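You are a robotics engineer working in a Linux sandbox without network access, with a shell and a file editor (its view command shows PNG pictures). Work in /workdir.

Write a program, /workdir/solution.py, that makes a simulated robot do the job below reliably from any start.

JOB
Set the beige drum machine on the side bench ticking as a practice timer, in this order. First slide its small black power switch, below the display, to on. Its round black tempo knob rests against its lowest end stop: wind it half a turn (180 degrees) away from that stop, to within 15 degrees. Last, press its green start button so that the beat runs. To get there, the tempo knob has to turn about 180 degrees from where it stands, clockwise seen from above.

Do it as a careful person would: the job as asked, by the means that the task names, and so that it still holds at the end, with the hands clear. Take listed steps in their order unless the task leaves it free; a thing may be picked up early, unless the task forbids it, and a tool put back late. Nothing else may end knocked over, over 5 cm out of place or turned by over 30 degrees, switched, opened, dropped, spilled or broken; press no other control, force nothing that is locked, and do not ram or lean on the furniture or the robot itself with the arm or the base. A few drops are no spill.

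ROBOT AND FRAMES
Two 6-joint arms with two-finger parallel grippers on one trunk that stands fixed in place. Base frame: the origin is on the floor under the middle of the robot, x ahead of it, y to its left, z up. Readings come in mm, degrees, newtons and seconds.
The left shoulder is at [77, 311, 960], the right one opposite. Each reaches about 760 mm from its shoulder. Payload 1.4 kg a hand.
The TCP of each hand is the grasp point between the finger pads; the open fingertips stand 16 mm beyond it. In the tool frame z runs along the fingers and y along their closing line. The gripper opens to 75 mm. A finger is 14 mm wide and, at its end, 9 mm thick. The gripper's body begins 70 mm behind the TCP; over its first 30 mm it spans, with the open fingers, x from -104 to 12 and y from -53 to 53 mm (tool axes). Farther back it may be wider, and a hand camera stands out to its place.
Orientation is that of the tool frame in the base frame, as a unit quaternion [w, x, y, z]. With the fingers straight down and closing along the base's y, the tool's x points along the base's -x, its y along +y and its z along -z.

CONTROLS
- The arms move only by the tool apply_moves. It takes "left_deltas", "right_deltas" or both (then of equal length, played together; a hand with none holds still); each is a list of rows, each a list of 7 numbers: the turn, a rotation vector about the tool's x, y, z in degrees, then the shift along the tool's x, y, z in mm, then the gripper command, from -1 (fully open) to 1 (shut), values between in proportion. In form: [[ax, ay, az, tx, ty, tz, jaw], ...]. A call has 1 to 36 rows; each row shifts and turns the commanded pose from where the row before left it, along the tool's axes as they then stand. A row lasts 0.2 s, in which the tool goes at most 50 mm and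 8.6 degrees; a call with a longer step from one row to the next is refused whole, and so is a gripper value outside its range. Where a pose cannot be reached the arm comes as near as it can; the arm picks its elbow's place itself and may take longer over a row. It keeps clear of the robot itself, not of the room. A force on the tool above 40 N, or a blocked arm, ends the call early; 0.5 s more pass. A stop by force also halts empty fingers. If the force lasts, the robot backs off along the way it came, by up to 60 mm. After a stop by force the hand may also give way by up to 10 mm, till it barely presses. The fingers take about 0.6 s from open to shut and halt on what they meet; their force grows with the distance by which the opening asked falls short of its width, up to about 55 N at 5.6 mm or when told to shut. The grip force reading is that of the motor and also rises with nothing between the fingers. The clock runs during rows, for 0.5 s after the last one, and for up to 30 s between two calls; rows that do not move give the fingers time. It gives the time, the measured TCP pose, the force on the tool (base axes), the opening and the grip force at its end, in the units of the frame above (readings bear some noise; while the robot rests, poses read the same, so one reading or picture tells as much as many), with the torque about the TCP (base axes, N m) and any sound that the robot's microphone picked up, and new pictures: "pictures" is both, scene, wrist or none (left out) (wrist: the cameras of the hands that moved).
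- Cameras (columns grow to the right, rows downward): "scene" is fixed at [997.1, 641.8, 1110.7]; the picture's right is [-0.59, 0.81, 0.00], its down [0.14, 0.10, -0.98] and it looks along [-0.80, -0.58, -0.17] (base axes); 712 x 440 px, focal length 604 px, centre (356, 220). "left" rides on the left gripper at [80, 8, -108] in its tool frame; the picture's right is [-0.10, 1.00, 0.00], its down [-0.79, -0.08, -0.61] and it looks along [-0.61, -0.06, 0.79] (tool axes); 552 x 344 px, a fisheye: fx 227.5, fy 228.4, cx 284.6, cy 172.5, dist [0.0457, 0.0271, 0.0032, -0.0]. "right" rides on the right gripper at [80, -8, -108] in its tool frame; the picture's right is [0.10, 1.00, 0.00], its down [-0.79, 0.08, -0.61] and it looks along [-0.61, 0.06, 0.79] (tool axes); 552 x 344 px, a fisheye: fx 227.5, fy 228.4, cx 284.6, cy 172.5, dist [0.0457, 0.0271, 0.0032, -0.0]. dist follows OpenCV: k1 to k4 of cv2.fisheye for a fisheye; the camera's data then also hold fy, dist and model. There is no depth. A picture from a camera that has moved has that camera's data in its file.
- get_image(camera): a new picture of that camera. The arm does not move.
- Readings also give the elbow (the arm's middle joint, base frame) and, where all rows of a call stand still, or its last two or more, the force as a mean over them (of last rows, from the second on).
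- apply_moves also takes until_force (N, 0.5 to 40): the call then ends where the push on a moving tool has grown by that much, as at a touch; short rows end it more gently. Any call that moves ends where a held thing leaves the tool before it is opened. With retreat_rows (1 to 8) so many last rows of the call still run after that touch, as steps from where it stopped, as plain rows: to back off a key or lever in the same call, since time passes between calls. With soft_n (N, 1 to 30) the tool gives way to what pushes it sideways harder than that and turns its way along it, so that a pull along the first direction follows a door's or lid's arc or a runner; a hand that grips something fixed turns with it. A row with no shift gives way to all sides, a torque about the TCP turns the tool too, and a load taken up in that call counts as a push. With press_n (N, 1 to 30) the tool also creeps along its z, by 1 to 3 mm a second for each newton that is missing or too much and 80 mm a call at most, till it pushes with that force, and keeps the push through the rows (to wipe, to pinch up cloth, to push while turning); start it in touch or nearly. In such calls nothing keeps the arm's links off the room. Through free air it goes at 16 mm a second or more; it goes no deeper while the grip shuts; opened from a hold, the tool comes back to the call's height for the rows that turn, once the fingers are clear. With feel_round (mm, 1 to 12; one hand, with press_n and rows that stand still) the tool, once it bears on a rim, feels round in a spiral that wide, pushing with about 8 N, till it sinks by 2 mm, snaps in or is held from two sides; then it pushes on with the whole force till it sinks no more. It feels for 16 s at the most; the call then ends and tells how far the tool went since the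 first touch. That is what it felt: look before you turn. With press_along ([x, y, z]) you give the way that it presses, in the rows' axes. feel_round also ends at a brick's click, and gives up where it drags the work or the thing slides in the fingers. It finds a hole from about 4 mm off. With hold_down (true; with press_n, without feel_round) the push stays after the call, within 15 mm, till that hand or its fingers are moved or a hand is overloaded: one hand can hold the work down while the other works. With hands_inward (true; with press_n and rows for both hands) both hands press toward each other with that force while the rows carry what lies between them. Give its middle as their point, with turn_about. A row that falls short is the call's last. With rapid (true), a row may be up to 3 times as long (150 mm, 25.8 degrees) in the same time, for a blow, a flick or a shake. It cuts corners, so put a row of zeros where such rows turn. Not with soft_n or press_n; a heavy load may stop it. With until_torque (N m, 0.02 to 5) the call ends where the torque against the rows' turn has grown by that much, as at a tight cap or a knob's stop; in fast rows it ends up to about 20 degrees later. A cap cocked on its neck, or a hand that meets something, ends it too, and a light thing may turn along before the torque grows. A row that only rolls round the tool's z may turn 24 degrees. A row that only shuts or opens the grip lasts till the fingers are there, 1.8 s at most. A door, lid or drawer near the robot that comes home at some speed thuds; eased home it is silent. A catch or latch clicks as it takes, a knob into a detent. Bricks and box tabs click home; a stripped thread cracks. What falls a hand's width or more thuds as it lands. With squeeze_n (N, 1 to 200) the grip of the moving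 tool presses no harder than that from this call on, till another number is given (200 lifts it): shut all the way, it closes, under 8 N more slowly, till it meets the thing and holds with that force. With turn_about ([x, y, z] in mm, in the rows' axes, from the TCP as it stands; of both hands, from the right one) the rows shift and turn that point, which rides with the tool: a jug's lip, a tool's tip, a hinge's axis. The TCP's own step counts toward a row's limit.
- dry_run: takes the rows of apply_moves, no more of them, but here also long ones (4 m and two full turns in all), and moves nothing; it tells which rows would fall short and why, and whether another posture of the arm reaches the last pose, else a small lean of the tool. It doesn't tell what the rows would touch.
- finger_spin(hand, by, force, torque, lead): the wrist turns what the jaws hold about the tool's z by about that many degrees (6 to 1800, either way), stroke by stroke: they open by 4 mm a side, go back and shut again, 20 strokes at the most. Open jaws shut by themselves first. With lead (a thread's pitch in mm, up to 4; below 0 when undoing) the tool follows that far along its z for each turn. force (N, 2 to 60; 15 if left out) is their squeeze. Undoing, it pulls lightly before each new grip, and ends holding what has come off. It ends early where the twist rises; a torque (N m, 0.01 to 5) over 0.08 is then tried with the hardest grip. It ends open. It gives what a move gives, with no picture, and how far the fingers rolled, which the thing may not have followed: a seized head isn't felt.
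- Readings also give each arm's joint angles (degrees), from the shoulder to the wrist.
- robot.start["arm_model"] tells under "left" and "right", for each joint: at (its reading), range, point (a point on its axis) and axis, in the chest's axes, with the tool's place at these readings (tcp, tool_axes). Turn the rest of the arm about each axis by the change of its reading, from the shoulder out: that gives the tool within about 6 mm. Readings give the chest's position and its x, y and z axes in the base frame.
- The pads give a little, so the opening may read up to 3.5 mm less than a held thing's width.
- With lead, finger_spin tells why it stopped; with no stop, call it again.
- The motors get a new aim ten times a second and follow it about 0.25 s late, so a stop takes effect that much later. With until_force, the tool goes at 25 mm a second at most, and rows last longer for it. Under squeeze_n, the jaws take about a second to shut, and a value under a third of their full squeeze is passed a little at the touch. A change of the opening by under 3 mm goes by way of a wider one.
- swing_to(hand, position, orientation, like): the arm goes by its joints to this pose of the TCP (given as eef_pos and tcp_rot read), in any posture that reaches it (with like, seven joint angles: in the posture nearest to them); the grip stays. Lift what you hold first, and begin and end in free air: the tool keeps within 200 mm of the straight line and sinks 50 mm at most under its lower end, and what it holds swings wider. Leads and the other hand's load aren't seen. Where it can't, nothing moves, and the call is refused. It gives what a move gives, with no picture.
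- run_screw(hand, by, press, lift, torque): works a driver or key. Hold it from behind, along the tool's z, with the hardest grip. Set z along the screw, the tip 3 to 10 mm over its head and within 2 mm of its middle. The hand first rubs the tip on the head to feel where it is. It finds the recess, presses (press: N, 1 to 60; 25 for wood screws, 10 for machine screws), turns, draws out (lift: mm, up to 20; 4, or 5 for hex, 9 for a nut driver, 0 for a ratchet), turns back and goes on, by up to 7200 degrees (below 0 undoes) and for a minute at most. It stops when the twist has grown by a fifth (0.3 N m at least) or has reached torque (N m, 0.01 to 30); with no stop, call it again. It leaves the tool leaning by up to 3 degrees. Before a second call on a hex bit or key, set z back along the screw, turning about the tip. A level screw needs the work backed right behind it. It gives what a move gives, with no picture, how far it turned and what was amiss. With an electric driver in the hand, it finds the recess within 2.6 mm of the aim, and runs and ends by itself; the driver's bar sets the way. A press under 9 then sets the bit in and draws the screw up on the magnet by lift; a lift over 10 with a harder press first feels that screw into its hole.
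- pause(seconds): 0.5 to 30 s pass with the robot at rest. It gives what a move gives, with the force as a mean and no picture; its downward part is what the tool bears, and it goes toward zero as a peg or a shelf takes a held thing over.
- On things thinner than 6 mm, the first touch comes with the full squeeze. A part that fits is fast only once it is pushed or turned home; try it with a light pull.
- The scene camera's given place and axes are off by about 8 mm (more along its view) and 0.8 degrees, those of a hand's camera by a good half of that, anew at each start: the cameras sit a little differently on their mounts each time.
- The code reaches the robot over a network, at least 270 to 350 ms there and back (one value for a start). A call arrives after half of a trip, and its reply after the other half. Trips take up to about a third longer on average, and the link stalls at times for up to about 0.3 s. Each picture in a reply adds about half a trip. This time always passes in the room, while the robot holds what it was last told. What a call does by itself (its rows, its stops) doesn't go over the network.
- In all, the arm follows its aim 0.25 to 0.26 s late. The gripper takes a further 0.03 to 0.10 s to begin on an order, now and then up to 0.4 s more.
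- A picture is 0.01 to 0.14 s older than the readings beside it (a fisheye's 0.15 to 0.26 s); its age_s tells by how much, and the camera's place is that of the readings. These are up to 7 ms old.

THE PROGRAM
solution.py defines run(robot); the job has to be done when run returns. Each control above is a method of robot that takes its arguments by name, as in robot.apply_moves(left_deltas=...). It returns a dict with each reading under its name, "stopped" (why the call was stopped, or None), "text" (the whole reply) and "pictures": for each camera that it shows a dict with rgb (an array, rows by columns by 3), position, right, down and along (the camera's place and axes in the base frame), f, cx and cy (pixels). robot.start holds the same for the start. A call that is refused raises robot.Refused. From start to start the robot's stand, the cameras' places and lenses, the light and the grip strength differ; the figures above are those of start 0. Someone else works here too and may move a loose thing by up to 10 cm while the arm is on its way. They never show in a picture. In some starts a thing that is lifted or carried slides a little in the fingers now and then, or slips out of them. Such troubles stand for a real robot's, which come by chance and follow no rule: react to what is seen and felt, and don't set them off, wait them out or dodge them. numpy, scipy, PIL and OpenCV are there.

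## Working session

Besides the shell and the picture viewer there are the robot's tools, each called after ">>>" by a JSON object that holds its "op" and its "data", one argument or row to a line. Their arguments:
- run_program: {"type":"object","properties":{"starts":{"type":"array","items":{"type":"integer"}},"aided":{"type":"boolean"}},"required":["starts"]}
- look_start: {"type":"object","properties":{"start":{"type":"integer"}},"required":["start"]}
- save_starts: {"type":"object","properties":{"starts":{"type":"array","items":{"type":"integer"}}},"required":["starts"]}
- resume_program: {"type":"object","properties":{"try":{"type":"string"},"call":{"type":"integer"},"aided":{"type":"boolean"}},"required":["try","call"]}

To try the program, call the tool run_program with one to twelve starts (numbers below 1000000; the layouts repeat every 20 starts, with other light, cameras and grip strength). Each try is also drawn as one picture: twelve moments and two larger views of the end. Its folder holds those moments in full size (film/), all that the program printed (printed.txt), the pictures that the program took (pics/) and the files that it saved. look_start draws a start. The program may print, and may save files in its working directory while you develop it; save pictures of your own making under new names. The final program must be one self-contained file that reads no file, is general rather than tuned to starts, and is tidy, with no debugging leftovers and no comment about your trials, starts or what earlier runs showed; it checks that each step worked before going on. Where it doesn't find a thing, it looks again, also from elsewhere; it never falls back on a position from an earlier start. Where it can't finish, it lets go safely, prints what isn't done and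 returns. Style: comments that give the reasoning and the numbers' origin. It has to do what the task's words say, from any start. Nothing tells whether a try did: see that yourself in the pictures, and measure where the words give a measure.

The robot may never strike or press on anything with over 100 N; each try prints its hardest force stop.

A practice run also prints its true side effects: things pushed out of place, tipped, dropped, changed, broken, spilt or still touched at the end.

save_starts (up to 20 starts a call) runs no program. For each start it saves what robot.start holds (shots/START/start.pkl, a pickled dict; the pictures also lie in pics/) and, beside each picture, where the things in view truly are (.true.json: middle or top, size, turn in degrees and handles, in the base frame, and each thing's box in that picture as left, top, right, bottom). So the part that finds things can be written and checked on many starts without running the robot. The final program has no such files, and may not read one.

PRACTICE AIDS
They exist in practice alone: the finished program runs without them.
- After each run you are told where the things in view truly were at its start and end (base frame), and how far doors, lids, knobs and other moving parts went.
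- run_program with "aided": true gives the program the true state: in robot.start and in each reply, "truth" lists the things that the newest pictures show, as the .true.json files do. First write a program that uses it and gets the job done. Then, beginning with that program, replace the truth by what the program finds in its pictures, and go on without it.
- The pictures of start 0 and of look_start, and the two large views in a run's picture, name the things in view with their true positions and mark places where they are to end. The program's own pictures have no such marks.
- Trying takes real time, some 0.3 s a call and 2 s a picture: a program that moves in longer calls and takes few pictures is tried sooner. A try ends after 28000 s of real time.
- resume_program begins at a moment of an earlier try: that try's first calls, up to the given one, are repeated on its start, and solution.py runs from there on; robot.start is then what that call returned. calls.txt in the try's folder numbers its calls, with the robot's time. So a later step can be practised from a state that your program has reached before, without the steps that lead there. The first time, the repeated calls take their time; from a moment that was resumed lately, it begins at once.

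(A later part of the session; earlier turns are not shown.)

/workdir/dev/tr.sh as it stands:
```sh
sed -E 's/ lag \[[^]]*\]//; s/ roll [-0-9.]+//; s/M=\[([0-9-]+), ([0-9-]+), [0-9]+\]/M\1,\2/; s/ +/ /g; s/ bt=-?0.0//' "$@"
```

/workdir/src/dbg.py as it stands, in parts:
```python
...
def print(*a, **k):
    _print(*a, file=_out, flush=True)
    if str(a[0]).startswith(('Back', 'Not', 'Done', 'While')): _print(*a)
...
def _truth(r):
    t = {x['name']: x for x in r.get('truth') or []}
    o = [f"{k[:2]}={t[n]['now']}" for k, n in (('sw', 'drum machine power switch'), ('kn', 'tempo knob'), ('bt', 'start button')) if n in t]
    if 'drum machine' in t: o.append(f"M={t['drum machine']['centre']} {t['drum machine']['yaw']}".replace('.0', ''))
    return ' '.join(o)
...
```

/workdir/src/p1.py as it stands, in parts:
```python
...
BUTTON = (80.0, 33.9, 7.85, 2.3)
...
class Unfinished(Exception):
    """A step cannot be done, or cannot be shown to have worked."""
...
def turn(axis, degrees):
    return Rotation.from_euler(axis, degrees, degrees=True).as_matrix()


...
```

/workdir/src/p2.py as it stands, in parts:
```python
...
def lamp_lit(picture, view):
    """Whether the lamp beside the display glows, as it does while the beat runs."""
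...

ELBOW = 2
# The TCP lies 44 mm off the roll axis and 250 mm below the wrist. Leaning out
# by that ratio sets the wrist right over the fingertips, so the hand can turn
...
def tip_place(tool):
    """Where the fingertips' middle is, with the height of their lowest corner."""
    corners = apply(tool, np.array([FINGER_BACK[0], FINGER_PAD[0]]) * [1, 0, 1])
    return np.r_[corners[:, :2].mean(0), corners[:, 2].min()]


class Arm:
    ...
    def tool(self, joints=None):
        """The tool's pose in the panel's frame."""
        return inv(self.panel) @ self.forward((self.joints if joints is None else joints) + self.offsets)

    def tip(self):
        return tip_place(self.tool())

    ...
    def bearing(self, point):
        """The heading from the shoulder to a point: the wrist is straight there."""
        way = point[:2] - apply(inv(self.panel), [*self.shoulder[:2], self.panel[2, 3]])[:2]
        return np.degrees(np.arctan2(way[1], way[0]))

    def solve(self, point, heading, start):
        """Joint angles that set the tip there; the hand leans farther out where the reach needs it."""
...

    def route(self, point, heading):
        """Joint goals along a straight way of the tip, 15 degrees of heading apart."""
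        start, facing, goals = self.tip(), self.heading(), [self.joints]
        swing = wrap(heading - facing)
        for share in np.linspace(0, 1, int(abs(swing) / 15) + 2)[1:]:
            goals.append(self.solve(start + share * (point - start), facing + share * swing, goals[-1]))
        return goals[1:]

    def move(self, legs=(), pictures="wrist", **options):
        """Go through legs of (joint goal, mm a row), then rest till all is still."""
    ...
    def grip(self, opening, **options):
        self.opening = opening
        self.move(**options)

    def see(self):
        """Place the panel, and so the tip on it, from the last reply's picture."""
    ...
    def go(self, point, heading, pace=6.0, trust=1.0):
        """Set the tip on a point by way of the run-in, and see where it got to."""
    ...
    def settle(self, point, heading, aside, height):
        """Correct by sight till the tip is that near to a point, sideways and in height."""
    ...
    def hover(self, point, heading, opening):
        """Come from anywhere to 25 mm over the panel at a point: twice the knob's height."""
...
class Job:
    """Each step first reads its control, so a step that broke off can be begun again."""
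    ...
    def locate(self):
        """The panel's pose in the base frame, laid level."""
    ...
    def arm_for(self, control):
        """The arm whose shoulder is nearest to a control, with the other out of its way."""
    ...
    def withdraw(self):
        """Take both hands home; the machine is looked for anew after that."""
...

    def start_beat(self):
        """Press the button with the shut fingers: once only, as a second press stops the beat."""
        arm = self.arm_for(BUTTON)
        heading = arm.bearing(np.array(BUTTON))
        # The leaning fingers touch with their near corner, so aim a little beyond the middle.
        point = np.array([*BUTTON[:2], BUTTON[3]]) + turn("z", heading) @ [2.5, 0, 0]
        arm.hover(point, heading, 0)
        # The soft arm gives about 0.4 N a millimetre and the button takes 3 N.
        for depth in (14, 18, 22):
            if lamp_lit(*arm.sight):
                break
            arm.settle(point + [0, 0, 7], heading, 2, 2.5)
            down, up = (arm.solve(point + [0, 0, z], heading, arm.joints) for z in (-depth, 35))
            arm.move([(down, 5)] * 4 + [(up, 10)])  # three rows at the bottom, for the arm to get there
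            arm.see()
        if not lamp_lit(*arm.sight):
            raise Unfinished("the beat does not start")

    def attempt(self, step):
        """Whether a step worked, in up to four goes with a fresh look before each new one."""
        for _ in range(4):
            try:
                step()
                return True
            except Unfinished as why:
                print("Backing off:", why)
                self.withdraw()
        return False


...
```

>>> {"op": "run_program", "data": {
  "starts": [6,9],
  "aided": true
}}

```text
start 6: the program ran to its end; ended at 384 s after 101 calls; force stops 0; side effects: none; picture: runs/016_start6/film.png
truly, at the start (base frame, mm): drum machine power switch middle [514.0, 78.0, 788.0], slid to 0.0 (shut 0.0, open 11.0); tempo knob middle [546.0, -42.0, 792.0], turned to 0.0 degrees (shut 0.0, open 270.0); start button middle [544.0, -80.0, 786.0], slid to -0.0 (shut 0.0, open 2.0); kick pad middle [474.0, 69.0, 787.0], slid to -0.0 (shut 0.0, open 2.0); clap pad middle [474.0, -69.0, 787.0], slid to -0.0 (shut 0.0, open 2.0); snare pad middle [474.0, 23.0, 787.0], slid to -0.0 (shut 0.0, open 2.0); hat pad middle [474.0, -23.0, 787.0], slid to -0.0 (shut 0.0, open 2.0); drum machine middle [510.0, 0.0, 770.0], turned -90.0 degrees
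truly, at the end (base frame, mm): drum machine power switch middle [514.0, 66.0, 788.0], slid to 11.0 (shut 0.0, open 11.0); tempo knob middle [546.0, -42.0, 792.0], turned to 0.0 degrees (shut 0.0, open 270.0); start button middle [544.0, -80.0, 786.0], slid to -0.0 (shut 0.0, open 2.0); kick pad middle [474.0, 68.0, 787.0], slid to -0.0 (shut 0.0, open 2.0); clap pad middle [474.0, -70.0, 787.0], slid to -0.0 (shut 0.0, open 2.0); snare pad middle [474.0, 22.0, 787.0], slid to -0.0 (shut 0.0, open 2.0); hat pad middle [474.0, -24.0, 787.0], slid to -0.0 (shut 0.0, open 2.0); drum machine middle [510.0, -1.0, 770.0], turned -90.0 degrees
truly, parts that move: drum machine power switch slides from 0 (shut) to 11 (open) mm: 0 at the start, 0 to 11 on the way, 11 at the end; tempo knob turns from 0 (shut) to 270 (open) degrees: 0 at the start, 0 to 0 on the way, 0 at the end; start button slides from 0 (shut) to 2 (open) mm: -0 at the start, -0 to 1.5 on the way, -0 at the end; kick pad slides from 0 (shut) to 2 (open) mm: -0 at the start, -0 to -0 on the way, -0 at the end; clap pad slides from 0 (shut) to 2 (open) mm: -0 at the start, -0 to -0 on the way, -0 at the end; snare pad slides from 0 (shut) to 2 (open) mm: -0 at the start, -0 to -0 on the way, -0 at the end; hat pad slides from 0 (shut) to 2 (open) mm: -0 at the start, -0 to -0 on the way, -0 at the end; record button slides from 0 (shut) to 2 (open) mm: -0 at the start, -0 to -0 on the way, -0 at the end
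Done p1.5_u15 BAD1/ok0 ok1/ok0 ok1/ok0 ok1/ok0 ok1/ok0 ok1/ok0 ok1/ok0 ok1/ok0
Done p3_u15 ok1/ok0 ok1/ok0 ok1/ok0 ok1/ok0 ok1/ok0 ok1/ok0 ok1/ok0 ok1/ok0
Done p4.5_u8 ok1/ok0 ok1/ok0 ok1/ok0 ok1/ok0 ok1/ok0 ok1/ok0 ok1/ok0 ok1/ok0

start 9: the program ran to its end; ended at 396 s after 107 calls; force stops 0; side effects: none; picture: runs/016_start9/film.png
truly, at the start (base frame, mm): drum machine power switch middle [514.0, 78.0, 788.0], slid to 0.0 (shut 0.0, open 11.0); tempo knob middle [546.0, -42.0, 792.0], turned to 0.0 degrees (shut 0.0, open 270.0); start button middle [544.0, -80.0, 786.0], slid to -0.0 (shut 0.0, open 2.0); clap pad middle [474.0, -69.0, 787.0], slid to -0.0 (shut 0.0, open 2.0); hat pad middle [474.0, -23.0, 787.0], slid to -0.0 (shut 0.0, open 2.0); snare pad middle [474.0, 23.0, 787.0], slid to -0.0 (shut 0.0, open 2.0); kick pad middle [474.0, 69.0, 787.0], slid to -0.0 (shut 0.0, open 2.0); drum machine middle [510.0, 0.0, 770.0], turned -90.0 degrees
truly, at the end (base frame, mm): drum machine power switch middle [514.0, 65.0, 788.0], slid to 11.0 (shut 0.0, open 11.0); tempo knob middle [546.0, -44.0, 792.0], turned to 0.0 degrees (shut 0.0, open 270.0); start button middle [544.0, -82.0, 786.0], slid to -0.0 (shut 0.0, open 2.0); clap pad middle [474.0, -71.0, 787.0], slid to -0.0 (shut 0.0, open 2.0); kick pad middle [474.0, 67.0, 787.0], slid to -0.0 (shut 0.0, open 2.0); hat pad middle [474.0, -25.0, 787.0], slid to -0.0 (shut 0.0, open 2.0); snare pad middle [474.0, 21.0, 787.0], slid to -0.0 (shut 0.0, open 2.0); drum machine middle [510.0, -2.0, 770.0], turned -90.0 degrees
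truly, parts that move: drum machine power switch slides from 0 (shut) to 11 (open) mm: 0 at the start, 0 to 11 on the way, 11 at the end; tempo knob turns from 0 (shut) to 270 (open) degrees: 0 at the start, 0 to 0 on the way, 0 at the end; start button slides from 0 (shut) to 2 (open) mm: -0 at the start, -0 to 1.5 on the way, -0 at the end; clap pad slides from 0 (shut) to 2 (open) mm: -0 at the start, -0 to -0 on the way, -0 at the end; hat pad slides from 0 (shut) to 2 (open) mm: -0 at the start, -0 to -0 on the way, -0 at the end; snare pad slides from 0 (shut) to 2 (open) mm: -0 at the start, -0 to -0 on the way, -0 at the end; kick pad slides from 0 (shut) to 2 (open) mm: -0 at the start, -0 to -0 on the way, -0 at the end; record button slides from 0 (shut) to 2 (open) mm: -0 at the start, -0 to -0 on the way, -0 at the end
Done p1.5_u15 ok1/ok0 ok1/ok0 ok1/ok0 ok1/ok0 BAD1/ok0 ok1/BAD0 ok1/ok0 ok1/ok0
Done p3_u15 BAD2/ok0 ok1/ok0 BAD2/ok0 ok1/ok0 BAD2/ok0 ok1/ok0 ok1/ok0 ok1/ok0
Done p4.5_u8 ok1/ok0 ok1/ok0 ok1/ok0 ok1/ok0 ok1/ok0 ok1/ok0 ok1/ok0 ok1/ok0
```

```bash
cd /workdir && python - <<'E'
s=open('src/p2.py').read()
a=s.index('    def start_beat(self):'); b=s.index('    def attempt(self, step):')
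s=s[:a]+'''    def start_beat(self):
        """Press the button with the shut fingers; each press toggles the beat, so the lamp decides."""
        arm = self.arm_for(BUTTON)
        heading = arm.bearing(np.array(BUTTON))
        # The leaning fingers touch with their near corner, 5.5 mm behind the tip's middle.
        point = np.array([*BUTTON[:2], BUTTON[3]]) + turn("z", heading) @ [4.5, 0, 0]
        arm.hover(point, heading, 0)
        for _ in range(5):
            if lamp_lit(*arm.sight):
                return
            arm.settle(point + [0, 0, 7], heading, 2, 2)
            # The soft arm gives 0.3 to 0.4 N a millimetre, so 20 mm is twice
            # the button's 3 N. At 22 mm a second the contact neither
            # chatters, as it does when slow, nor is it struck hard.
            down, up = arm.dipped(point[2] - 20), arm.dipped(point[2] + 30)
            arm.move([(down, 4.5)], pictures="none")
            arm.move([(up, 8)])
            arm.see()
        raise Unfinished("the beat does not start")

'''+s[b:]
s=s.replace('''    def route(self, point, heading):''','''    def dipped(self, height):
        """Joint angles that aim the tip at a height by the shoulder alone.

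        Against a thing below, this winds the shoulder up like a spring and
        pushes nearly straight down; a straight aim would make the tip skid.
        """
        degree = np.eye(6)[SHOULDER]
        rate = tip_place(self.tool(self.joints + degree))[2] - self.tip()[2]
        return self.joints + degree * (height - self.tip()[2]) / rate

    def route(self, point, heading):''')
s=s.replace("ELBOW = 2\n","SHOULDER, ELBOW = 1, 2  # the joints that lift the arm\n")
open('src/p2.py','w').write(s)
E
cat src/p1.py src/p2.py src/dbg.py > solution.py
```

```text
(no output)
```

>>> {"op": "run_program", "data": {
  "starts": [9,10,11,12],
  "aided": true
}}

```text
start 9: the program ran to its end; ended at 152 s after 43 calls; force stops 0; side effects: none; picture: runs/017_start9/film.png
truly, at the start (base frame, mm): drum machine power switch middle [514.0, 78.0, 788.0], slid to 0.0 (shut 0.0, open 11.0); tempo knob middle [546.0, -42.0, 792.0], turned to 0.0 degrees (shut 0.0, open 270.0); start button middle [544.0, -80.0, 786.0], slid to -0.0 (shut 0.0, open 2.0); clap pad middle [474.0, -69.0, 787.0], slid to -0.0 (shut 0.0, open 2.0); hat pad middle [474.0, -23.0, 787.0], slid to -0.0 (shut 0.0, open 2.0); snare pad middle [474.0, 23.0, 787.0], slid to -0.0 (shut 0.0, open 2.0); kick pad middle [474.0, 69.0, 787.0], slid to -0.0 (shut 0.0, open 2.0); drum machine middle [510.0, 0.0, 770.0], turned -90.0 degrees
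truly, at the end (base frame, mm): drum machine power switch middle [514.0, 66.0, 788.0], slid to 11.0 (shut 0.0, open 11.0); tempo knob middle [546.0, -43.0, 792.0], turned to 176.3 degrees (shut 0.0, open 270.0); start button middle [544.0, -81.0, 786.0], slid to -0.0 (shut 0.0, open 2.0); clap pad middle [474.0, -70.0, 787.0], slid to -0.0 (shut 0.0, open 2.0); kick pad middle [474.0, 68.0, 787.0], slid to -0.0 (shut 0.0, open 2.0); hat pad middle [474.0, -24.0, 787.0], slid to -0.0 (shut 0.0, open 2.0); snare pad middle [474.0, 22.0, 787.0], slid to -0.0 (shut 0.0, open 2.0); drum machine middle [510.0, -1.0, 770.0], turned -90.0 degrees
truly, parts that move: drum machine power switch slides from 0 (shut) to 11 (open) mm: 0 at the start, 0 to 11 on the way, 11 at the end; tempo knob turns from 0 (shut) to 270 (open) degrees: 0 at the start, 0 to 176.3 on the way, 176.3 at the end; start button slides from 0 (shut) to 2 (open) mm: -0 at the start, -0 to 1.5 on the way, -0 at the end; clap pad slides from 0 (shut) to 2 (open) mm: -0 at the start, -0 to -0 on the way, -0 at the end; hat pad slides from 0 (shut) to 2 (open) mm: -0 at the start, -0 to -0 on the way, -0 at the end; snare pad slides from 0 (shut) to 2 (open) mm: -0 at the start, -0 to -0 on the way, -0 at the end; kick pad slides from 0 (shut) to 2 (open) mm: -0 at the start, -0 to -0 on the way, -0 at the end; record button slides from 0 (shut) to 2 (open) mm: -0 at the start, -0 to -0 on the way, -0 at the end
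Done: switched on, knob wound half a turn, beat running.

start 10: the program ran to its end; ended at 168 s after 45 calls; force stops 0; side effects: none; picture: runs/017_start10/film.png
truly, at the start (base frame, mm): drum machine power switch middle [414.0, 78.0, 788.0], slid to 0.0 (shut 0.0, open 11.0); tempo knob middle [446.0, -42.0, 792.0], turned to 0.0 degrees (shut 0.0, open 270.0); start button middle [444.0, -80.0, 786.0], slid to -0.0 (shut 0.0, open 2.0); clap pad middle [374.0, -69.0, 787.0], slid to -0.0 (shut 0.0, open 2.0); hat pad middle [374.0, -23.0, 787.0], slid to -0.0 (shut 0.0, open 2.0); snare pad middle [374.0, 23.0, 787.0], slid to -0.0 (shut 0.0, open 2.0); drum machine middle [410.0, 0.0, 770.0], turned -90.0 degrees; kick pad middle [374.0, 69.0, 787.0], slid to -0.0 (shut 0.0, open 2.0); blue jack plug middle [597.0, 430.0, 759.0], turned 126.0 degrees; blue jack plug middle [597.0, 370.0, 759.0], turned -129.0 degrees
truly, at the end (base frame, mm): drum machine power switch middle [414.0, 66.0, 788.0], slid to 11.0 (shut 0.0, open 11.0); tempo knob middle [446.0, -43.0, 792.0], turned to 176.9 degrees (shut 0.0, open 270.0); start button middle [444.0, -81.0, 786.0], slid to -0.0 (shut 0.0, open 2.0); kick pad middle [374.0, 68.0, 787.0], slid to -0.0 (shut 0.0, open 2.0); clap pad middle [374.0, -70.0, 787.0], slid to -0.0 (shut 0.0, open 2.0); snare pad middle [374.0, 22.0, 787.0], slid to -0.0 (shut 0.0, open 2.0); hat pad middle [374.0, -24.0, 787.0], slid to -0.0 (shut 0.0, open 2.0); recorder power switch middle [609.0, -234.0, 786.0], slid to 0.0 (shut 0.0, open 11.0); yellow jack plug middle [597.0, 280.0, 759.0], turned 126.0 degrees; blue jack plug middle [597.0, 370.0, 759.0], turned -129.0 degrees; yellow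 jack plug middle [597.0, 220.0, 759.0], turned -129.0 degrees; orange usb stick middle [562.0, 140.0, 757.0], turned -90.0 degrees; headphone plug middle [610.0, -367.0, 759.0], turned 90.0 degrees; drum machine middle [410.0, -1.0, 770.0], turned -90.0 degrees; play button middle [640.0, -259.0, 784.0], slid to -0.0 (shut 0.0, open 2.0); record button middle [631.0, -210.0, 784.0], slid to -0.0 (shut 0.0, open 2.0)
truly, parts that move: drum machine power switch slides from 0 (shut) to 11 (open) mm: 0 at the start, 0 to 11 on the way, 11 at the end; tempo knob turns from 0 (shut) to 270 (open) degrees: 0 at the start, 0 to 176.9 on the way, 176.9 at the end; start button slides from 0 (shut) to 2 (open) mm: -0 at the start, -0 to 1.5 on the way, -0 at the end; clap pad slides from 0 (shut) to 2 (open) mm: -0 at the start, -0 to -0 on the way, -0 at the end; hat pad slides from 0 (shut) to 2 (open) mm: -0 at the start, -0 to -0 on the way, -0 at the end; snare pad slides from 0 (shut) to 2 (open) mm: -0 at the start, -0 to -0 on the way, -0 at the end; kick pad slides from 0 (shut) to 2 (open) mm: -0 at the start, -0 to -0 on the way, -0 at the end; record button slides from 0 (shut) to 2 (open) mm: -0 at the start, -0 to -0 on the way, -0 at the end
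Done: switched on, knob wound half a turn, beat running.

start 11: the program ran to its end; ended at 154 s after 42 calls; force stops 0; side effects: none; picture: runs/017_start11/film.png
truly, at the start (base frame, mm): drum machine power switch middle [464.0, 78.0, 788.0], slid to 0.0 (shut 0.0, open 11.0); tempo knob middle [496.0, -42.0, 792.0], turned to 0.0 degrees (shut 0.0, open 270.0); start button middle [494.0, -80.0, 786.0], slid to -0.0 (shut 0.0, open 2.0); clap pad middle [424.0, -69.0, 787.0], slid to -0.0 (shut 0.0, open 2.0); hat pad middle [424.0, -23.0, 787.0], slid to -0.0 (shut 0.0, open 2.0); snare pad middle [424.0, 23.0, 787.0], slid to -0.0 (shut 0.0, open 2.0); kick pad middle [424.0, 69.0, 787.0], slid to -0.0 (shut 0.0, open 2.0); drum machine middle [460.0, 0.0, 770.0], turned -90.0 degrees
truly, at the end (base frame, mm): drum machine power switch middle [464.0, 66.0, 788.0], slid to 11.0 (shut 0.0, open 11.0); tempo knob middle [496.0, -43.0, 792.0], turned to 177.4 degrees (shut 0.0, open 270.0); start button middle [494.0, -81.0, 786.0], slid to -0.0 (shut 0.0, open 2.0); clap pad middle [424.0, -70.0, 787.0], slid to -0.0 (shut 0.0, open 2.0); kick pad middle [424.0, 68.0, 787.0], slid to -0.0 (shut 0.0, open 2.0); hat pad middle [424.0, -24.0, 787.0], slid to -0.0 (shut 0.0, open 2.0); snare pad middle [424.0, 22.0, 787.0], slid to -0.0 (shut 0.0, open 2.0); drum machine middle [460.0, -1.0, 770.0], turned -90.0 degrees; recorder power switch middle [659.0, -234.0, 786.0], slid to 0.0 (shut 0.0, open 11.0); yellow jack plug middle [647.0, 280.0, 759.0], turned 126.0 degrees; orange usb stick middle [612.0, 140.0, 757.0], turned -90.0 degrees; blue jack plug middle [647.0, 370.0, 759.0], turned -129.0 degrees; yellow jack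 plug middle [647.0, 220.0, 759.0], turned -129.0 degrees; headphone plug middle [660.0, -367.0, 759.0], turned 90.0 degrees; blue jack plug middle [647.0, 430.0, 759.0], turned 126.0 degrees; record button middle [681.0, -210.0, 784.0], slid to -0.0 (shut 0.0, open 2.0)
truly, parts that move: drum machine power switch slides from 0 (shut) to 11 (open) mm: 0 at the start, 0 to 11 on the way, 11 at the end; tempo knob turns from 0 (shut) to 270 (open) degrees: 0 at the start, 0 to 177.4 on the way, 177.4 at the end; start button slides from 0 (shut) to 2 (open) mm: -0 at the start, -0 to 1.5 on the way, -0 at the end; clap pad slides from 0 (shut) to 2 (open) mm: -0 at the start, -0 to -0 on the way, -0 at the end; hat pad slides from 0 (shut) to 2 (open) mm: -0 at the start, -0 to -0 on the way, -0 at the end; snare pad slides from 0 (shut) to 2 (open) mm: -0 at the start, -0 to -0 on the way, -0 at the end; kick pad slides from 0 (shut) to 2 (open) mm: -0 at the start, -0 to -0 on the way, -0 at the end; recorder power switch slides from 0 (shut) to 11 (open) mm: 0 at the start, 0 to 0 on the way, 0 at the end
Done: switched on, knob wound half a turn, beat running.

start 12: the program ran to its end; ended at 157 s after 43 calls; force stops 0; side effects: none; picture: runs/017_start12/film.png
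truly, at the start (base frame, mm): drum machine power switch middle [514.0, 78.0, 788.0], slid to 0.0 (shut 0.0, open 11.0); tempo knob middle [546.0, -42.0, 792.0], turned to 0.0 degrees (shut 0.0, open 270.0); start button middle [544.0, -80.0, 786.0], slid to -0.0 (shut 0.0, open 2.0); clap pad middle [474.0, -69.0, 787.0], slid to -0.0 (shut 0.0, open 2.0); hat pad middle [474.0, -23.0, 787.0], slid to -0.0 (shut 0.0, open 2.0); snare pad middle [474.0, 23.0, 787.0], slid to -0.0 (shut 0.0, open 2.0); kick pad middle [474.0, 69.0, 787.0], slid to -0.0 (shut 0.0, open 2.0); drum machine middle [510.0, 0.0, 770.0], turned -90.0 degrees
truly, at the end (base frame, mm): drum machine power switch middle [515.0, 66.0, 788.0], slid to 11.0 (shut 0.0, open 11.0); tempo knob middle [547.0, -43.0, 792.0], turned to 176.1 degrees (shut 0.0, open 270.0); start button middle [545.0, -81.0, 786.0], slid to -0.0 (shut 0.0, open 2.0); clap pad middle [475.0, -70.0, 787.0], slid to -0.0 (shut 0.0, open 2.0); kick pad middle [475.0, 68.0, 787.0], slid to -0.0 (shut 0.0, open 2.0); hat pad middle [475.0, -24.0, 787.0], slid to -0.0 (shut 0.0, open 2.0); snare pad middle [475.0, 22.0, 787.0], slid to -0.0 (shut 0.0, open 2.0); drum machine middle [511.0, -1.0, 770.0], turned -90.0 degrees
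truly, parts that move: drum machine power switch slides from 0 (shut) to 11 (open) mm: 0 at the start, 0 to 11 on the way, 11 at the end; tempo knob turns from 0 (shut) to 270 (open) degrees: 0 at the start, 0 to 176.1 on the way, 176.1 at the end; start button slides from 0 (shut) to 2 (open) mm: -0 at the start, -0 to 1.5 on the way, -0 at the end; clap pad slides from 0 (shut) to 2 (open) mm: -0 at the start, -0 to -0 on the way, -0 at the end; hat pad slides from 0 (shut) to 2 (open) mm: -0 at the start, -0 to -0 on the way, -0 at the end; snare pad slides from 0 (shut) to 2 (open) mm: -0 at the start, -0 to -0 on the way, -0 at the end; kick pad slides from 0 (shut) to 2 (open) mm: -0 at the start, -0 to -0 on the way, -0 at the end; record button slides from 0 (shut) to 2 (open) mm: -0 at the start, -0 to -0 on the way, -0 at the end
Done: switched on, knob wound half a turn, beat running.
```

```bash
cd /workdir && bash dev/tr.sh runs/017_start10/trace.txt; for s in 9 11 12; do echo == $s; bash dev/tr.sh runs/017_start$s/trace.txt | tail -8; done
```

```text
 TEXT 1 taken
3 l t12 tip [-92.2 -49.1 129.2] hd 90.8 lean 7.7 w 74.9 F [ 0.4 0.6 1.7] sw=0.0 kn=0.0 M410,0 -90 0.99/0.90 sl0.0 D0 p-5 L0
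4 l t19 tip [-71.3 7.2 55.6] hd 89.8 lean 9.6 w 74.9 F [-4.7 3.1 -0.4] sw=0.0 kn=0.0 M410,0 -90 0.99/0.88 sl0.0 D0 p-3 L0
6 l t25 tip [-67.4 9.3 25. ] hd 90.1 lean 10.1 w 45.9 F [-3.2 2.8 0.2] sw=0.0 kn=0.0 M410,0 -90 1.00/0.86 sl0.0 D0 p-3 L0
7 l t29 tip [-67. 4.1 23.8] hd 89.9 lean 9.9 w 45.9 F [-3.4 3.1 0. ] sw=0.0 kn=0.0 M410,0 -90 1.00/0.86 sl-0.2 D0 p-4 L0
8 l t32 tip [-66.4 5.2 10.7] hd 89.9 lean 9.9 w 45.9 F [-3.9 3.2 0. ] sw=0.0 kn=0.0 M410,0 -90 0.99/0.83 sl-0.5 D0 p-2 L0
9 l t36 tip [-66.4 5.2 1. ] hd 90.1 lean 10.1 w 45.9 F [-3.7 3.2 0.5] sw=0.0 kn=0.0 M410,0 -90 0.98/0.80 sl-0.5 D0 p-3 L0
 TEXT 10 heard: click
12 l t46 tip [-68. 4.2 27. ] hd 90.1 lean 10.3 w 24.0 F [-3.6 2.9 0.5] sw=10.8 kn=0.0 M410,-1 -90 0.99/0.86 sl10.8 D1 p-4 L0
13 l t48 tip [-67.5 4.1 26.9] hd 90.0 lean 10.3 w 46.1 F [-3.3 3. 0.9] sw=10.8 kn=0.0 M410,-1 -90 1.00/0.85 sl11.0 D1 p-4 L0
16 r t61 tip [ 83.4 -4.3 119.3] hd 118.3 lean 9.1 w 74.9 F [-2. -0.7 0.8] sw=10.8 kn=0.0 M410,-1 -90 0.98/0.87 sl11.2 D1 p-1 ?
17 r t68 tip [ 43.6 36.2 55.1] hd 118.4 lean 9.6 w 74.9 F [-5.5 -4. -0.7] sw=10.8 kn=0.0 M410,-1 -90 0.98/0.87 sl11.2 D1 p-2 L0
19 r t73 tip [ 41.2 37.7 25.1] hd 118.6 lean 10.1 w 33.3 F [-3.8 -2.8 0.8] sw=10.8 kn=0.0 M410,-1 -90 0.99/0.85 sl11.5 D1 p-2 L0
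20 r t78 tip [ 37.6 37.1 31.1] hd 88.8 lean 10.0 w 33.3 F [-3.8 -2.3 0.4] sw=10.8 kn=0.0 M410,-1 -90 0.97/0.85 sl11.0 D1 p-3 L0
21 r t83 tip [ 47.8 35.8 30.3] hd 148.0 lean 9.2 w 33.3 F [-3.3 -1.8 -0.2] sw=10.8 kn=0.0 M410,-1 -90 0.96/0.81 sl11.5 D0 p-1 L0
offsets [ 0. 1.2 2.3 1.2 -1. 3.3] [np.int64(227), np.int64(228), np.int64(226)]
22 r t87 tip [ 43.6 36. 4.4] hd 148.3 lean 9.7 w 33.3 F [-5.1 -3.6 1. ] sw=10.8 kn=0.0 M410,-1 -90 0.92/0.74 sl12.0 D0 p-2 L0
23 r t90 tip [ 40.7 36.7 4.4] hd 148.6 lean 10.1 w 17.3 F [ 0.2 0.2 1. ] sw=10.8 kn=0.2 M410,-1 -90 0.91/0.77 sl12.2 D0 p0 ?
25 r t96 tip [ 40.6 39.4 4. ] hd 89.2 lean 10.1 w 33.4 F [-0.5 -0.5 0.8] sw=10.9 kn=59.8 M410,-1 -90 0.97/0.81 sl11.8 D1 p59 L0
26 r t102 tip [ 41.5 34.9 4.8] hd 148.0 lean 10.3 w 33.4 F [-3.8 -2.4 -0.2] sw=10.9 kn=59.8 M410,-1 -90 0.90/0.74 sl12.2 D0 p58 L0
27 r t105 tip [ 40.4 36.9 4.6] hd 148.4 lean 10.4 w 16.9 F [ 0.2 1.1 1.3] sw=10.9 kn=60.0 M410,-1 -90 0.92/0.78 sl12.5 D0 p58 ?
29 r t112 tip [ 40.5 40.2 3.8] hd 89.2 lean 10.1 w 33.3 F [ 1.3 0.5 -0.2] sw=11.0 kn=119.6 M410,-1 -90 0.94/0.80 sl11.8 D1 p121 L0
30 r t117 tip [ 40.7 35.5 5.5] hd 147.2 lean 10.2 w 33.3 F [-4.9 -3.1 0.5] sw=11.0 kn=119.6 M410,-1 -90 0.92/0.74 sl12.5 D0 p118 L0
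31 r t120 tip [ 40.1 37.1 5.4] hd 147.5 lean 10.5 w 17.4 F [-4.3 -4. 0.2] sw=11.0 kn=119.8 M410,-1 -90 0.91/0.78 sl12.5 D0 p118 L1
33 r t126 tip [ 41.5 38.7 5.4] hd 90.7 lean 10.1 w 33.4 F [-5.1 -3.2 0.8] sw=11.0 kn=176.9 M410,-1 -90 0.97/0.81 sl12.0 D1 p179 L0
35 r t134 tip [ 73.5 36.4 57.4] hd 121.5 lean 11.1 w 33.4 F [-1.1 0.2 0.9] sw=11.0 kn=176.9 M410,-1 -90 0.98/0.87 sl11.8 D1 p179 L0
37 r t141 tip [ 78.1 36.8 23.2] hd 121.0 lean 9.5 w 0.8 F [-5.2 -2. 0.6] sw=11.0 kn=176.9 M410,-1 -90 0.93/0.84 sl12.0 D1 p178 L0
38 r t144 tip [ 78.5 36.4 7.6] hd 120.9 lean 9.4 w 0.8 F [-3.9 -1.4 0.8] sw=11.0 kn=176.9 M410,-1 -90 0.91/0.82 sl12.0 D1 p178 L0
 TEXT 39 heard: click
40 r t151 tip [ 74.2 44.2 22.9] hd 120.9 lean 11.9 w 0.8 F [ 3. 2.9 -0.9] sw=11.0 kn=176.9 M410,-1 -90 0.95/0.84 sl12.0 D1 p179 L0
41 r t154 tip [ 77.4 38.9 10.1] hd 121.0 lean 10.2 w 0.8 F [-5.4 -2.3 0.4] sw=11.0 kn=176.9 M410,-1 -90 0.93/0.82 sl12.0 D1 p178 L0
 TEXT 42 heard: click
43 r t161 tip [ 73.8 46.3 23. ] hd 121.0 lean 12.3 w 0.8 F [ 4.3 3.6 -1.1] sw=11.0 kn=176.9 M410,-1 -90 0.96/0.84 sl12.0 D1 p179 L1
Done: switched on, knob wound half a turn, beat running.
== 9
32 r t116 tip [ 40.4 37. 3.8] hd 144.7 lean 20.6 w 17.5 F [-2.5 -1.6 0.6] sw=11.0 kn=120.6 M510,-1 -90 0.85/0.73 sl13.0 D1 p120 ?
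34 r t122 tip [ 42.5 38.8 3.4] hd 90.0 lean 20.3 w 33.2 F [-2.8 -2.7 0.5] sw=11.0 kn=176.3 M510,-1 -90 0.95/0.78 sl11.8 D1 p179 L0
36 r t129 tip [ 78.3 35.7 54.6] hd 114.3 lean 18.4 w 33.2 F [-2.5 -1.9 -0.3] sw=11.0 kn=176.3 M510,-1 -90 0.97/0.85 sl12.0 D1 p179 L0
38 r t136 tip [ 77.6 38.8 24.1] hd 114.5 lean 17.2 w 0.0 F [-7.4 -3.6 -0.4] sw=11.0 kn=176.3 M510,-1 -90 0.91/0.81 sl12.2 D1 p179 L0
39 r t139 tip [ 78.3 38.6 8.2] hd 114.0 lean 16.1 w 0.0 F [-8.6 -3.4 -0.4] sw=11.0 kn=176.3 M510,-1 -90 0.87/0.79 sl12.5 D1 p178 L0
 TEXT 40 heard: click
41 r t145 tip [ 75.8 44.5 20.5] hd 114.0 lean 17.9 w 0.0 F [ 6.4 3.2 0.3] sw=11.0 kn=176.3 M510,-1 -90 0.90/0.81 sl12.5 D1 p178 L1
Done: switched on, knob wound half a turn, beat running.
== 11
31 r t117 tip [ 39.7 37.2 4.2] hd 151.7 lean 10.6 w 17.2 F [-4.6 -3. 0.2] sw=11.0 kn=118.0 M460,-1 -90 0.87/0.75 sl14.0 D0 p119 ?
33 r t124 tip [ 41.9 38.8 4. ] hd 92.2 lean 10.1 w 33.0 F [-0.8 -0.3 0.3] sw=11.0 kn=177.4 M460,-1 -90 0.97/0.67 sl12.5 D1 p179 L0
35 r t131 tip [ 74.4 38.6 57. ] hd 118.3 lean 10.3 w 33.0 F [-5.9 -3.6 -0.6] sw=11.0 kn=177.4 M460,-1 -90 0.98/0.86 sl12.2 D1 p180 L0
37 r t138 tip [ 79. 36.8 25.7] hd 117.6 lean 10.2 w 0.8 F [-5.8 -3.2 0.2] sw=11.0 kn=177.4 M460,-1 -90 0.97/0.83 sl12.8 D1 p178 L0
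38 r t141 tip [ 79. 37.3 8.7] hd 117.6 lean 9.9 w 0.8 F [-5.7 -3.1 -0.3] sw=11.0 kn=177.4 M460,-1 -90 0.92/0.80 sl13.2 D1 p179 L0
 TEXT 39 heard: click
40 r t147 tip [ 76.7 41.7 17.8] hd 117.8 lean 11.3 w 0.8 F [ 1.1 1.2 -1. ] sw=11.0 kn=177.4 M460,-1 -90 0.93/0.81 sl13.2 D1 p179 L1
Done: switched on, knob wound half a turn, beat running.
== 12
32 r t120 tip [ 42.2 35.8 2.1] hd 146.3 lean 21.8 w 17.2 F [ 3.2 1.8 1.3] sw=11.0 kn=120.2 M511,-1 -90 0.84/0.72 sl14.0 D0 p121 ?
34 r t126 tip [ 42. 35.9 2. ] hd 92.0 lean 20.8 w 33.2 F [-0.3 0.2 0.1] sw=11.0 kn=176.1 M511,-1 -90 0.95/0.76 sl13.0 D1 p178 L0
36 r t133 tip [ 78. 38.3 56.2] hd 113.9 lean 20.0 w 33.2 F [-6.4 -2.1 -0.3] sw=11.0 kn=176.1 M511,-1 -90 0.96/0.84 sl13.0 D1 p179 L0
38 r t140 tip [ 78.2 37.9 24.9] hd 114.2 lean 18.5 w 0.0 F [-6.4 -3.2 0.2] sw=11.0 kn=176.1 M511,-1 -90 0.91/0.81 sl13.8 D1 p179 L0
39 r t143 tip [ 79.1 36.3 8.3] hd 113.8 lean 17.2 w 0.0 F [-6.9 -2.2 -0.9] sw=11.0 kn=176.1 M511,-1 -90 0.88/0.78 sl14.0 D1 p181 L0
 TEXT 40 heard: click
41 r t150 tip [ 76.9 41.5 15.7] hd 114.0 lean 18.7 w 0.0 F [ 5.8 1.7 -0.7] sw=11.0 kn=176.1 M511,-1 -90 0.88/0.79 sl13.5 D1 p183 L1
Done: switched on, knob wound half a turn, beat running.
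```

View /workdir/runs/017_start10/film.png

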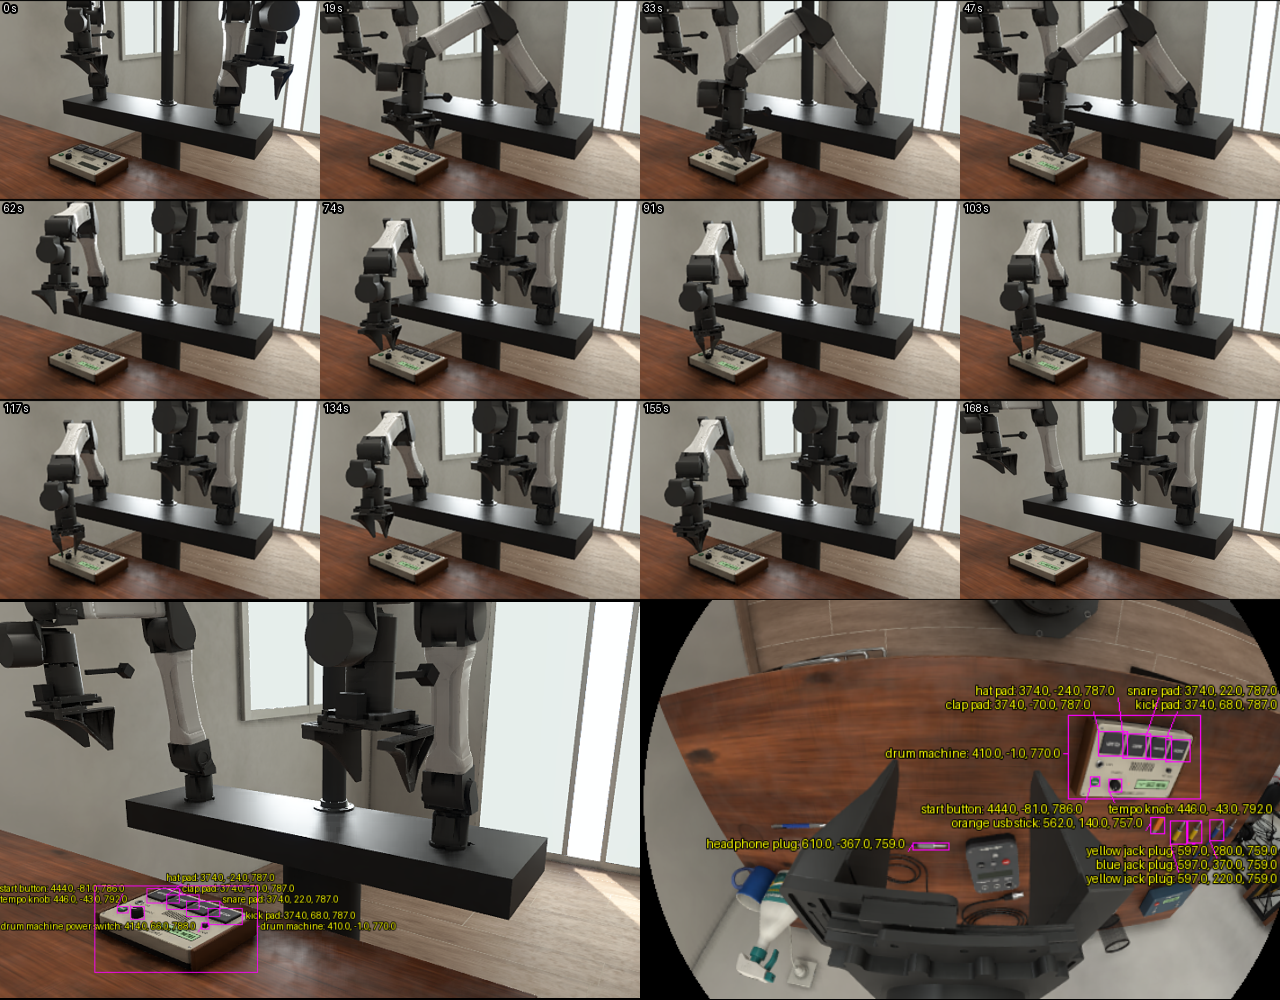

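```bash
cd /workdir && cat > dev/e3.py <<'E'

_job_run = run
def run(robot):
    job=Job(robot); stale=job.locate()
    x=stale[0,3]
    # (where to start, direction) in the panel's frame, by layout
    a,d=PUSH[0 if x<435 else 1 if x<485 else 2]
    a=np.array([*a,0.]); d=np.array([*d,0.])
    arm=job.arm_for(tuple(a+d/2)); h=arm.bearing(a)
    arm.go(np.r_[0,0,115.]+turn('z',h)@[-45,0,0],h,20); arm.go(np.r_[a[:2]*.6,70],h,20); arm.grip(0,pictures='none')
    way=[a+[0,0,50],a+[0,0,-14]]+[a+d*k/4+[0,0,-14] for k in (1,2,3,4)]+[a+d*.9+[0,0,-14],a+d*.9+[0,0,70]]
    j=arm.joints; legs=[]
    for p in way: j=arm.solve(p,h,j); legs.append((j,6))
    arm.move(legs,pictures='both'); print('Done pushing', _truth(arm.reply))
    job.withdraw()
    first=[stale]; loc=job.locate
    job.locate=lambda: first.pop() if first else loc()
    ok=[job.attempt(s) for s in (job.switch_on,job.wind_knob,job.start_beat)]
    job.withdraw(); print('Done',ok)
E
(cat src/p1.py src/p2.py dev/e3.py; echo "PUSH=[((10,90),(0,-115)),((135,10),(-125,0)),((0,-90),(0,110))]"; cat src/dbg.py) > solution.py
```

```text
(no output)
```

>>> {"op": "run_program", "data": {
  "starts": [13,14,15],
  "aided": true
}}

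```text
start 13: the program ran to its end; ended at 213 s after 56 calls; force stops 0; side effects: drums was pushed out of place; picture: runs/018_start13/film.png
truly, at the start (base frame, mm): tempo knob middle [446.0, -42.0, 792.0], turned to 0.0 degrees (shut 0.0, open 270.0); start button middle [444.0, -80.0, 786.0], slid to -0.0 (shut 0.0, open 2.0); clap pad middle [374.0, -69.0, 787.0], slid to -0.0 (shut 0.0, open 2.0); hat pad middle [374.0, -23.0, 787.0], slid to -0.0 (shut 0.0, open 2.0); snare pad middle [374.0, 23.0, 787.0], slid to -0.0 (shut 0.0, open 2.0); drum machine middle [410.0, 0.0, 770.0], turned -90.0 degrees; kick pad middle [374.0, 69.0, 787.0], slid to -0.0 (shut 0.0, open 2.0); recorder power switch middle [609.0, -234.0, 786.0], slid to 0.0 (shut 0.0, open 11.0); record button middle [631.0, -210.0, 784.0], slid to -0.0 (shut 0.0, open 2.0); recorder phantom power button middle [635.0, -235.0, 784.0], slid to -0.0 (shut 0.0, open 2.0); blue jack plug middle [597.0, 430.0, 759.0], turned 126.0 degrees; blue jack plug middle [597.0, 370.0, 759.0], turned -129.0 degrees; play button middle [640.0, -259.0, 784.0], slid to -0.0 (shut 0.0, open 2.0)
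truly, at the end (base frame, mm): drum machine power switch middle [334.0, 78.0, 788.0], slid to 11.0 (shut 0.0, open 11.0); tempo knob middle [353.0, -34.0, 792.0], turned to 175.1 degrees (shut 0.0, open 270.0); start button middle [346.0, -71.0, 786.0], slid to -0.0 (shut 0.0, open 2.0); kick pad middle [295.0, 85.0, 787.0], slid to -0.0 (shut 0.0, open 2.0); clap pad middle [278.0, -52.0, 787.0], slid to -0.0 (shut 0.0, open 2.0); snare pad middle [289.0, 40.0, 787.0], slid to -0.0 (shut 0.0, open 2.0); hat pad middle [283.0, -6.0, 787.0], slid to -0.0 (shut 0.0, open 2.0); drum machine middle [322.0, 12.0, 770.0], turned -97.0 degrees; recorder power switch middle [609.0, -234.0, 786.0], slid to 0.0 (shut 0.0, open 11.0); yellow jack plug middle [597.0, 280.0, 759.0], turned 126.0 degrees; blue jack plug middle [597.0, 370.0, 759.0], turned -129.0 degrees; yellow jack plug middle [597.0, 220.0, 759.0], turned -129.0 degrees; orange usb stick middle [562.0, 140.0, 757.0], turned -90.0 degrees; headphone plug middle [610.0, -367.0, 759.0], turned 90.0 degrees; recorder phantom power button middle [635.0, -235.0, 784.0], slid to -0.0 (shut 0.0, open 2.0); blue jack plug middle [597.0, 430.0, 759.0], turned 126.0 degrees
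truly, parts that move: tempo knob turns from 0 (shut) to 270 (open) degrees: 0 at the start, 0 to 175.1 on the way, 175.1 at the end; start button slides from 0 (shut) to 2 (open) mm: -0 at the start, -0 to 1.5 on the way, -0 at the end; clap pad slides from 0 (shut) to 2 (open) mm: -0 at the start, -0 to -0 on the way, -0 at the end; hat pad slides from 0 (shut) to 2 (open) mm: -0 at the start, -0 to -0 on the way, -0 at the end; snare pad slides from 0 (shut) to 2 (open) mm: -0 at the start, -0 to -0 on the way, -0 at the end; kick pad slides from 0 (shut) to 2 (open) mm: -0 at the start, -0 to -0 on the way, -0 at the end; recorder power switch slides from 0 (shut) to 11 (open) mm: 0 at the start, 0 to 0 on the way, 0 at the end; record button slides from 0 (shut) to 2 (open) mm: -0 at the start, -0 to -0 on the way, -0 at the end
Done pushing sw=0.0 kn=0.0 bt=-0.0 M=[322, 13, 770] -97
Done [True, True, True]

start 14: the program ran to its end; ended at 224 s after 53 calls; force stops 0; side effects: drums was pushed out of place; picture: runs/018_start14/film.png
truly, at the start (base frame, mm): drum machine power switch middle [464.0, 78.0, 788.0], slid to 0.0 (shut 0.0, open 11.0); tempo knob middle [496.0, -42.0, 792.0], turned to 0.0 degrees (shut 0.0, open 270.0); start button middle [494.0, -80.0, 786.0], slid to -0.0 (shut 0.0, open 2.0); kick pad middle [424.0, 69.0, 787.0], slid to -0.0 (shut 0.0, open 2.0); clap pad middle [424.0, -69.0, 787.0], slid to -0.0 (shut 0.0, open 2.0); snare pad middle [424.0, 23.0, 787.0], slid to -0.0 (shut 0.0, open 2.0); hat pad middle [424.0, -23.0, 787.0], slid to -0.0 (shut 0.0, open 2.0); drum machine middle [460.0, 0.0, 770.0], turned -90.0 degrees; orange usb stick middle [612.0, 140.0, 757.0], turned -90.0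 degrees; yellow jack plug middle [647.0, 220.0, 759.0], turned -129.0 degrees
truly, at the end (base frame, mm): drum machine power switch middle [456.0, 157.0, 788.0], slid to 11.0 (shut 0.0, open 11.0); tempo knob middle [497.0, 50.0, 792.0], turned to 178.5 degrees (shut 0.0, open 270.0); start button middle [498.0, 12.0, 786.0], slid to -0.0 (shut 0.0, open 2.0); kick pad middle [416.0, 155.0, 787.0], slid to -0.0 (shut 0.0, open 2.0); snare pad middle [420.0, 109.0, 787.0], slid to -0.0 (shut 0.0, open 2.0); hat pad middle [423.0, 64.0, 787.0], slid to -0.0 (shut 0.0, open 2.0); drum machine middle [457.0, 89.0, 770.0], turned -85.0 degrees; clap pad middle [427.0, 18.0, 787.0], slid to -0.0 (shut 0.0, open 2.0); yellow jack plug middle [647.0, 280.0, 759.0], turned 126.0 degrees; orange usb stick middle [612.0, 140.0, 757.0], turned -90.0 degrees; blue jack plug middle [647.0, 370.0, 759.0], turned -129.0 degrees; yellow jack plug middle [647.0, 220.0, 759.0], turned -129.0 degrees; headphone plug middle [660.0, -367.0, 759.0], turned 90.0 degrees; blue jack plug middle [647.0, 430.0, 759.0], turned 126.0 degrees
truly, parts that move: drum machine power switch slides from 0 (shut) to 11 (open) mm: 0 at the start, 0 to 11 on the way, 11 at the end; tempo knob turns from 0 (shut) to 270 (open) degrees: 0 at the start, 0 to 178.5 on the way, 178.5 at the end; start button slides from 0 (shut) to 2 (open) mm: -0 at the start, -0 to -0 on the way, -0 at the end; kick pad slides from 0 (shut) to 2 (open) mm: -0 at the start, -0 to -0 on the way, -0 at the end; clap pad slides from 0 (shut) to 2 (open) mm: -0 at the start, -0 to -0 on the way, -0 at the end; snare pad slides from 0 (shut) to 2 (open) mm: -0 at the start, -0 to -0 on the way, -0 at the end; hat pad slides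 from 0 (shut) to 2 (open) mm: -0 at the start, -0 to -0 on the way, -0 at the end; recorder power switch slides from 0 (shut) to 11 (open) mm: 0 at the start, 0 to 0 on the way, 0 at the end
Done pushing sw=0.0 kn=0.0 bt=-0.0 M=[457, 90, 770] -85
Backing off: the left camera lost the drum machine
Backing off: the left camera lost the drum machine
Backing off: the left camera lost the drum machine
Backing off: the left camera lost the drum machine
Done [True, True, False]

start 15: the program ran to its end; ended at 414 s after 95 calls; force stops 0; side effects: drums was pushed out of place; picture: runs/018_start15/film.png
truly, at the start (base frame, mm): drum machine power switch middle [514.0, 78.0, 788.0], slid to 0.0 (shut 0.0, open 11.0); tempo knob middle [546.0, -42.0, 792.0], turned to 0.0 degrees (shut 0.0, open 270.0); start button middle [544.0, -80.0, 786.0], slid to -0.0 (shut 0.0, open 2.0); clap pad middle [474.0, -69.0, 787.0], slid to -0.0 (shut 0.0, open 2.0); hat pad middle [474.0, -23.0, 787.0], slid to -0.0 (shut 0.0, open 2.0); kick pad middle [474.0, 69.0, 787.0], slid to -0.0 (shut 0.0, open 2.0); snare pad middle [474.0, 23.0, 787.0], slid to -0.0 (shut 0.0, open 2.0); drum machine middle [510.0, 0.0, 770.0], turned -90.0 degrees
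truly, at the end (base frame, mm): tempo knob middle [637.0, -21.0, 792.0], turned to 0.0 degrees (shut 0.0, open 270.0); kick pad middle [544.0, 73.0, 787.0], slid to -0.0 (shut 0.0, open 2.0); clap pad middle [572.0, -62.0, 787.0], slid to -0.0 (shut 0.0, open 2.0); snare pad middle [553.0, 28.0, 787.0], slid to -0.0 (shut 0.0, open 2.0); hat pad middle [563.0, -17.0, 787.0], slid to -0.0 (shut 0.0, open 2.0)
truly, parts that move: drum machine power switch slides from 0 (shut) to 11 (open) mm: 0 at the start, 0 to 10.9 on the way, 10.9 at the end; tempo knob turns from 0 (shut) to 270 (open) degrees: 0 at the start, 0 to 0 on the way, 0 at the end; start button slides from 0 (shut) to 2 (open) mm: -0 at the start, -0 to 1.5 on the way, -0 at the end; clap pad slides from 0 (shut) to 2 (open) mm: -0 at the start, -0 to -0 on the way, -0 at the end; hat pad slides from 0 (shut) to 2 (open) mm: -0 at the start, -0 to -0 on the way, -0 at the end; kick pad slides from 0 (shut) to 2 (open) mm: -0 at the start, -0 to -0 on the way, -0 at the end; snare pad slides from 0 (shut) to 2 (open) mm: -0 at the start, -0 to -0 on the way, -0 at the end; record button slides from 0 (shut) to 2 (open) mm: -0 at the start, -0 to -0 on the way, -0 at the end
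Done pushing sw=0.0 kn=0.0 bt=-0.0 M=[592, 14, 770] -78
Backing off: the right camera lost the drum machine
Backing off: the right camera lost the drum machine
Backing off: the right camera lost the drum machine
Backing off: the right camera lost the drum machine
Done [True, False, True]
```

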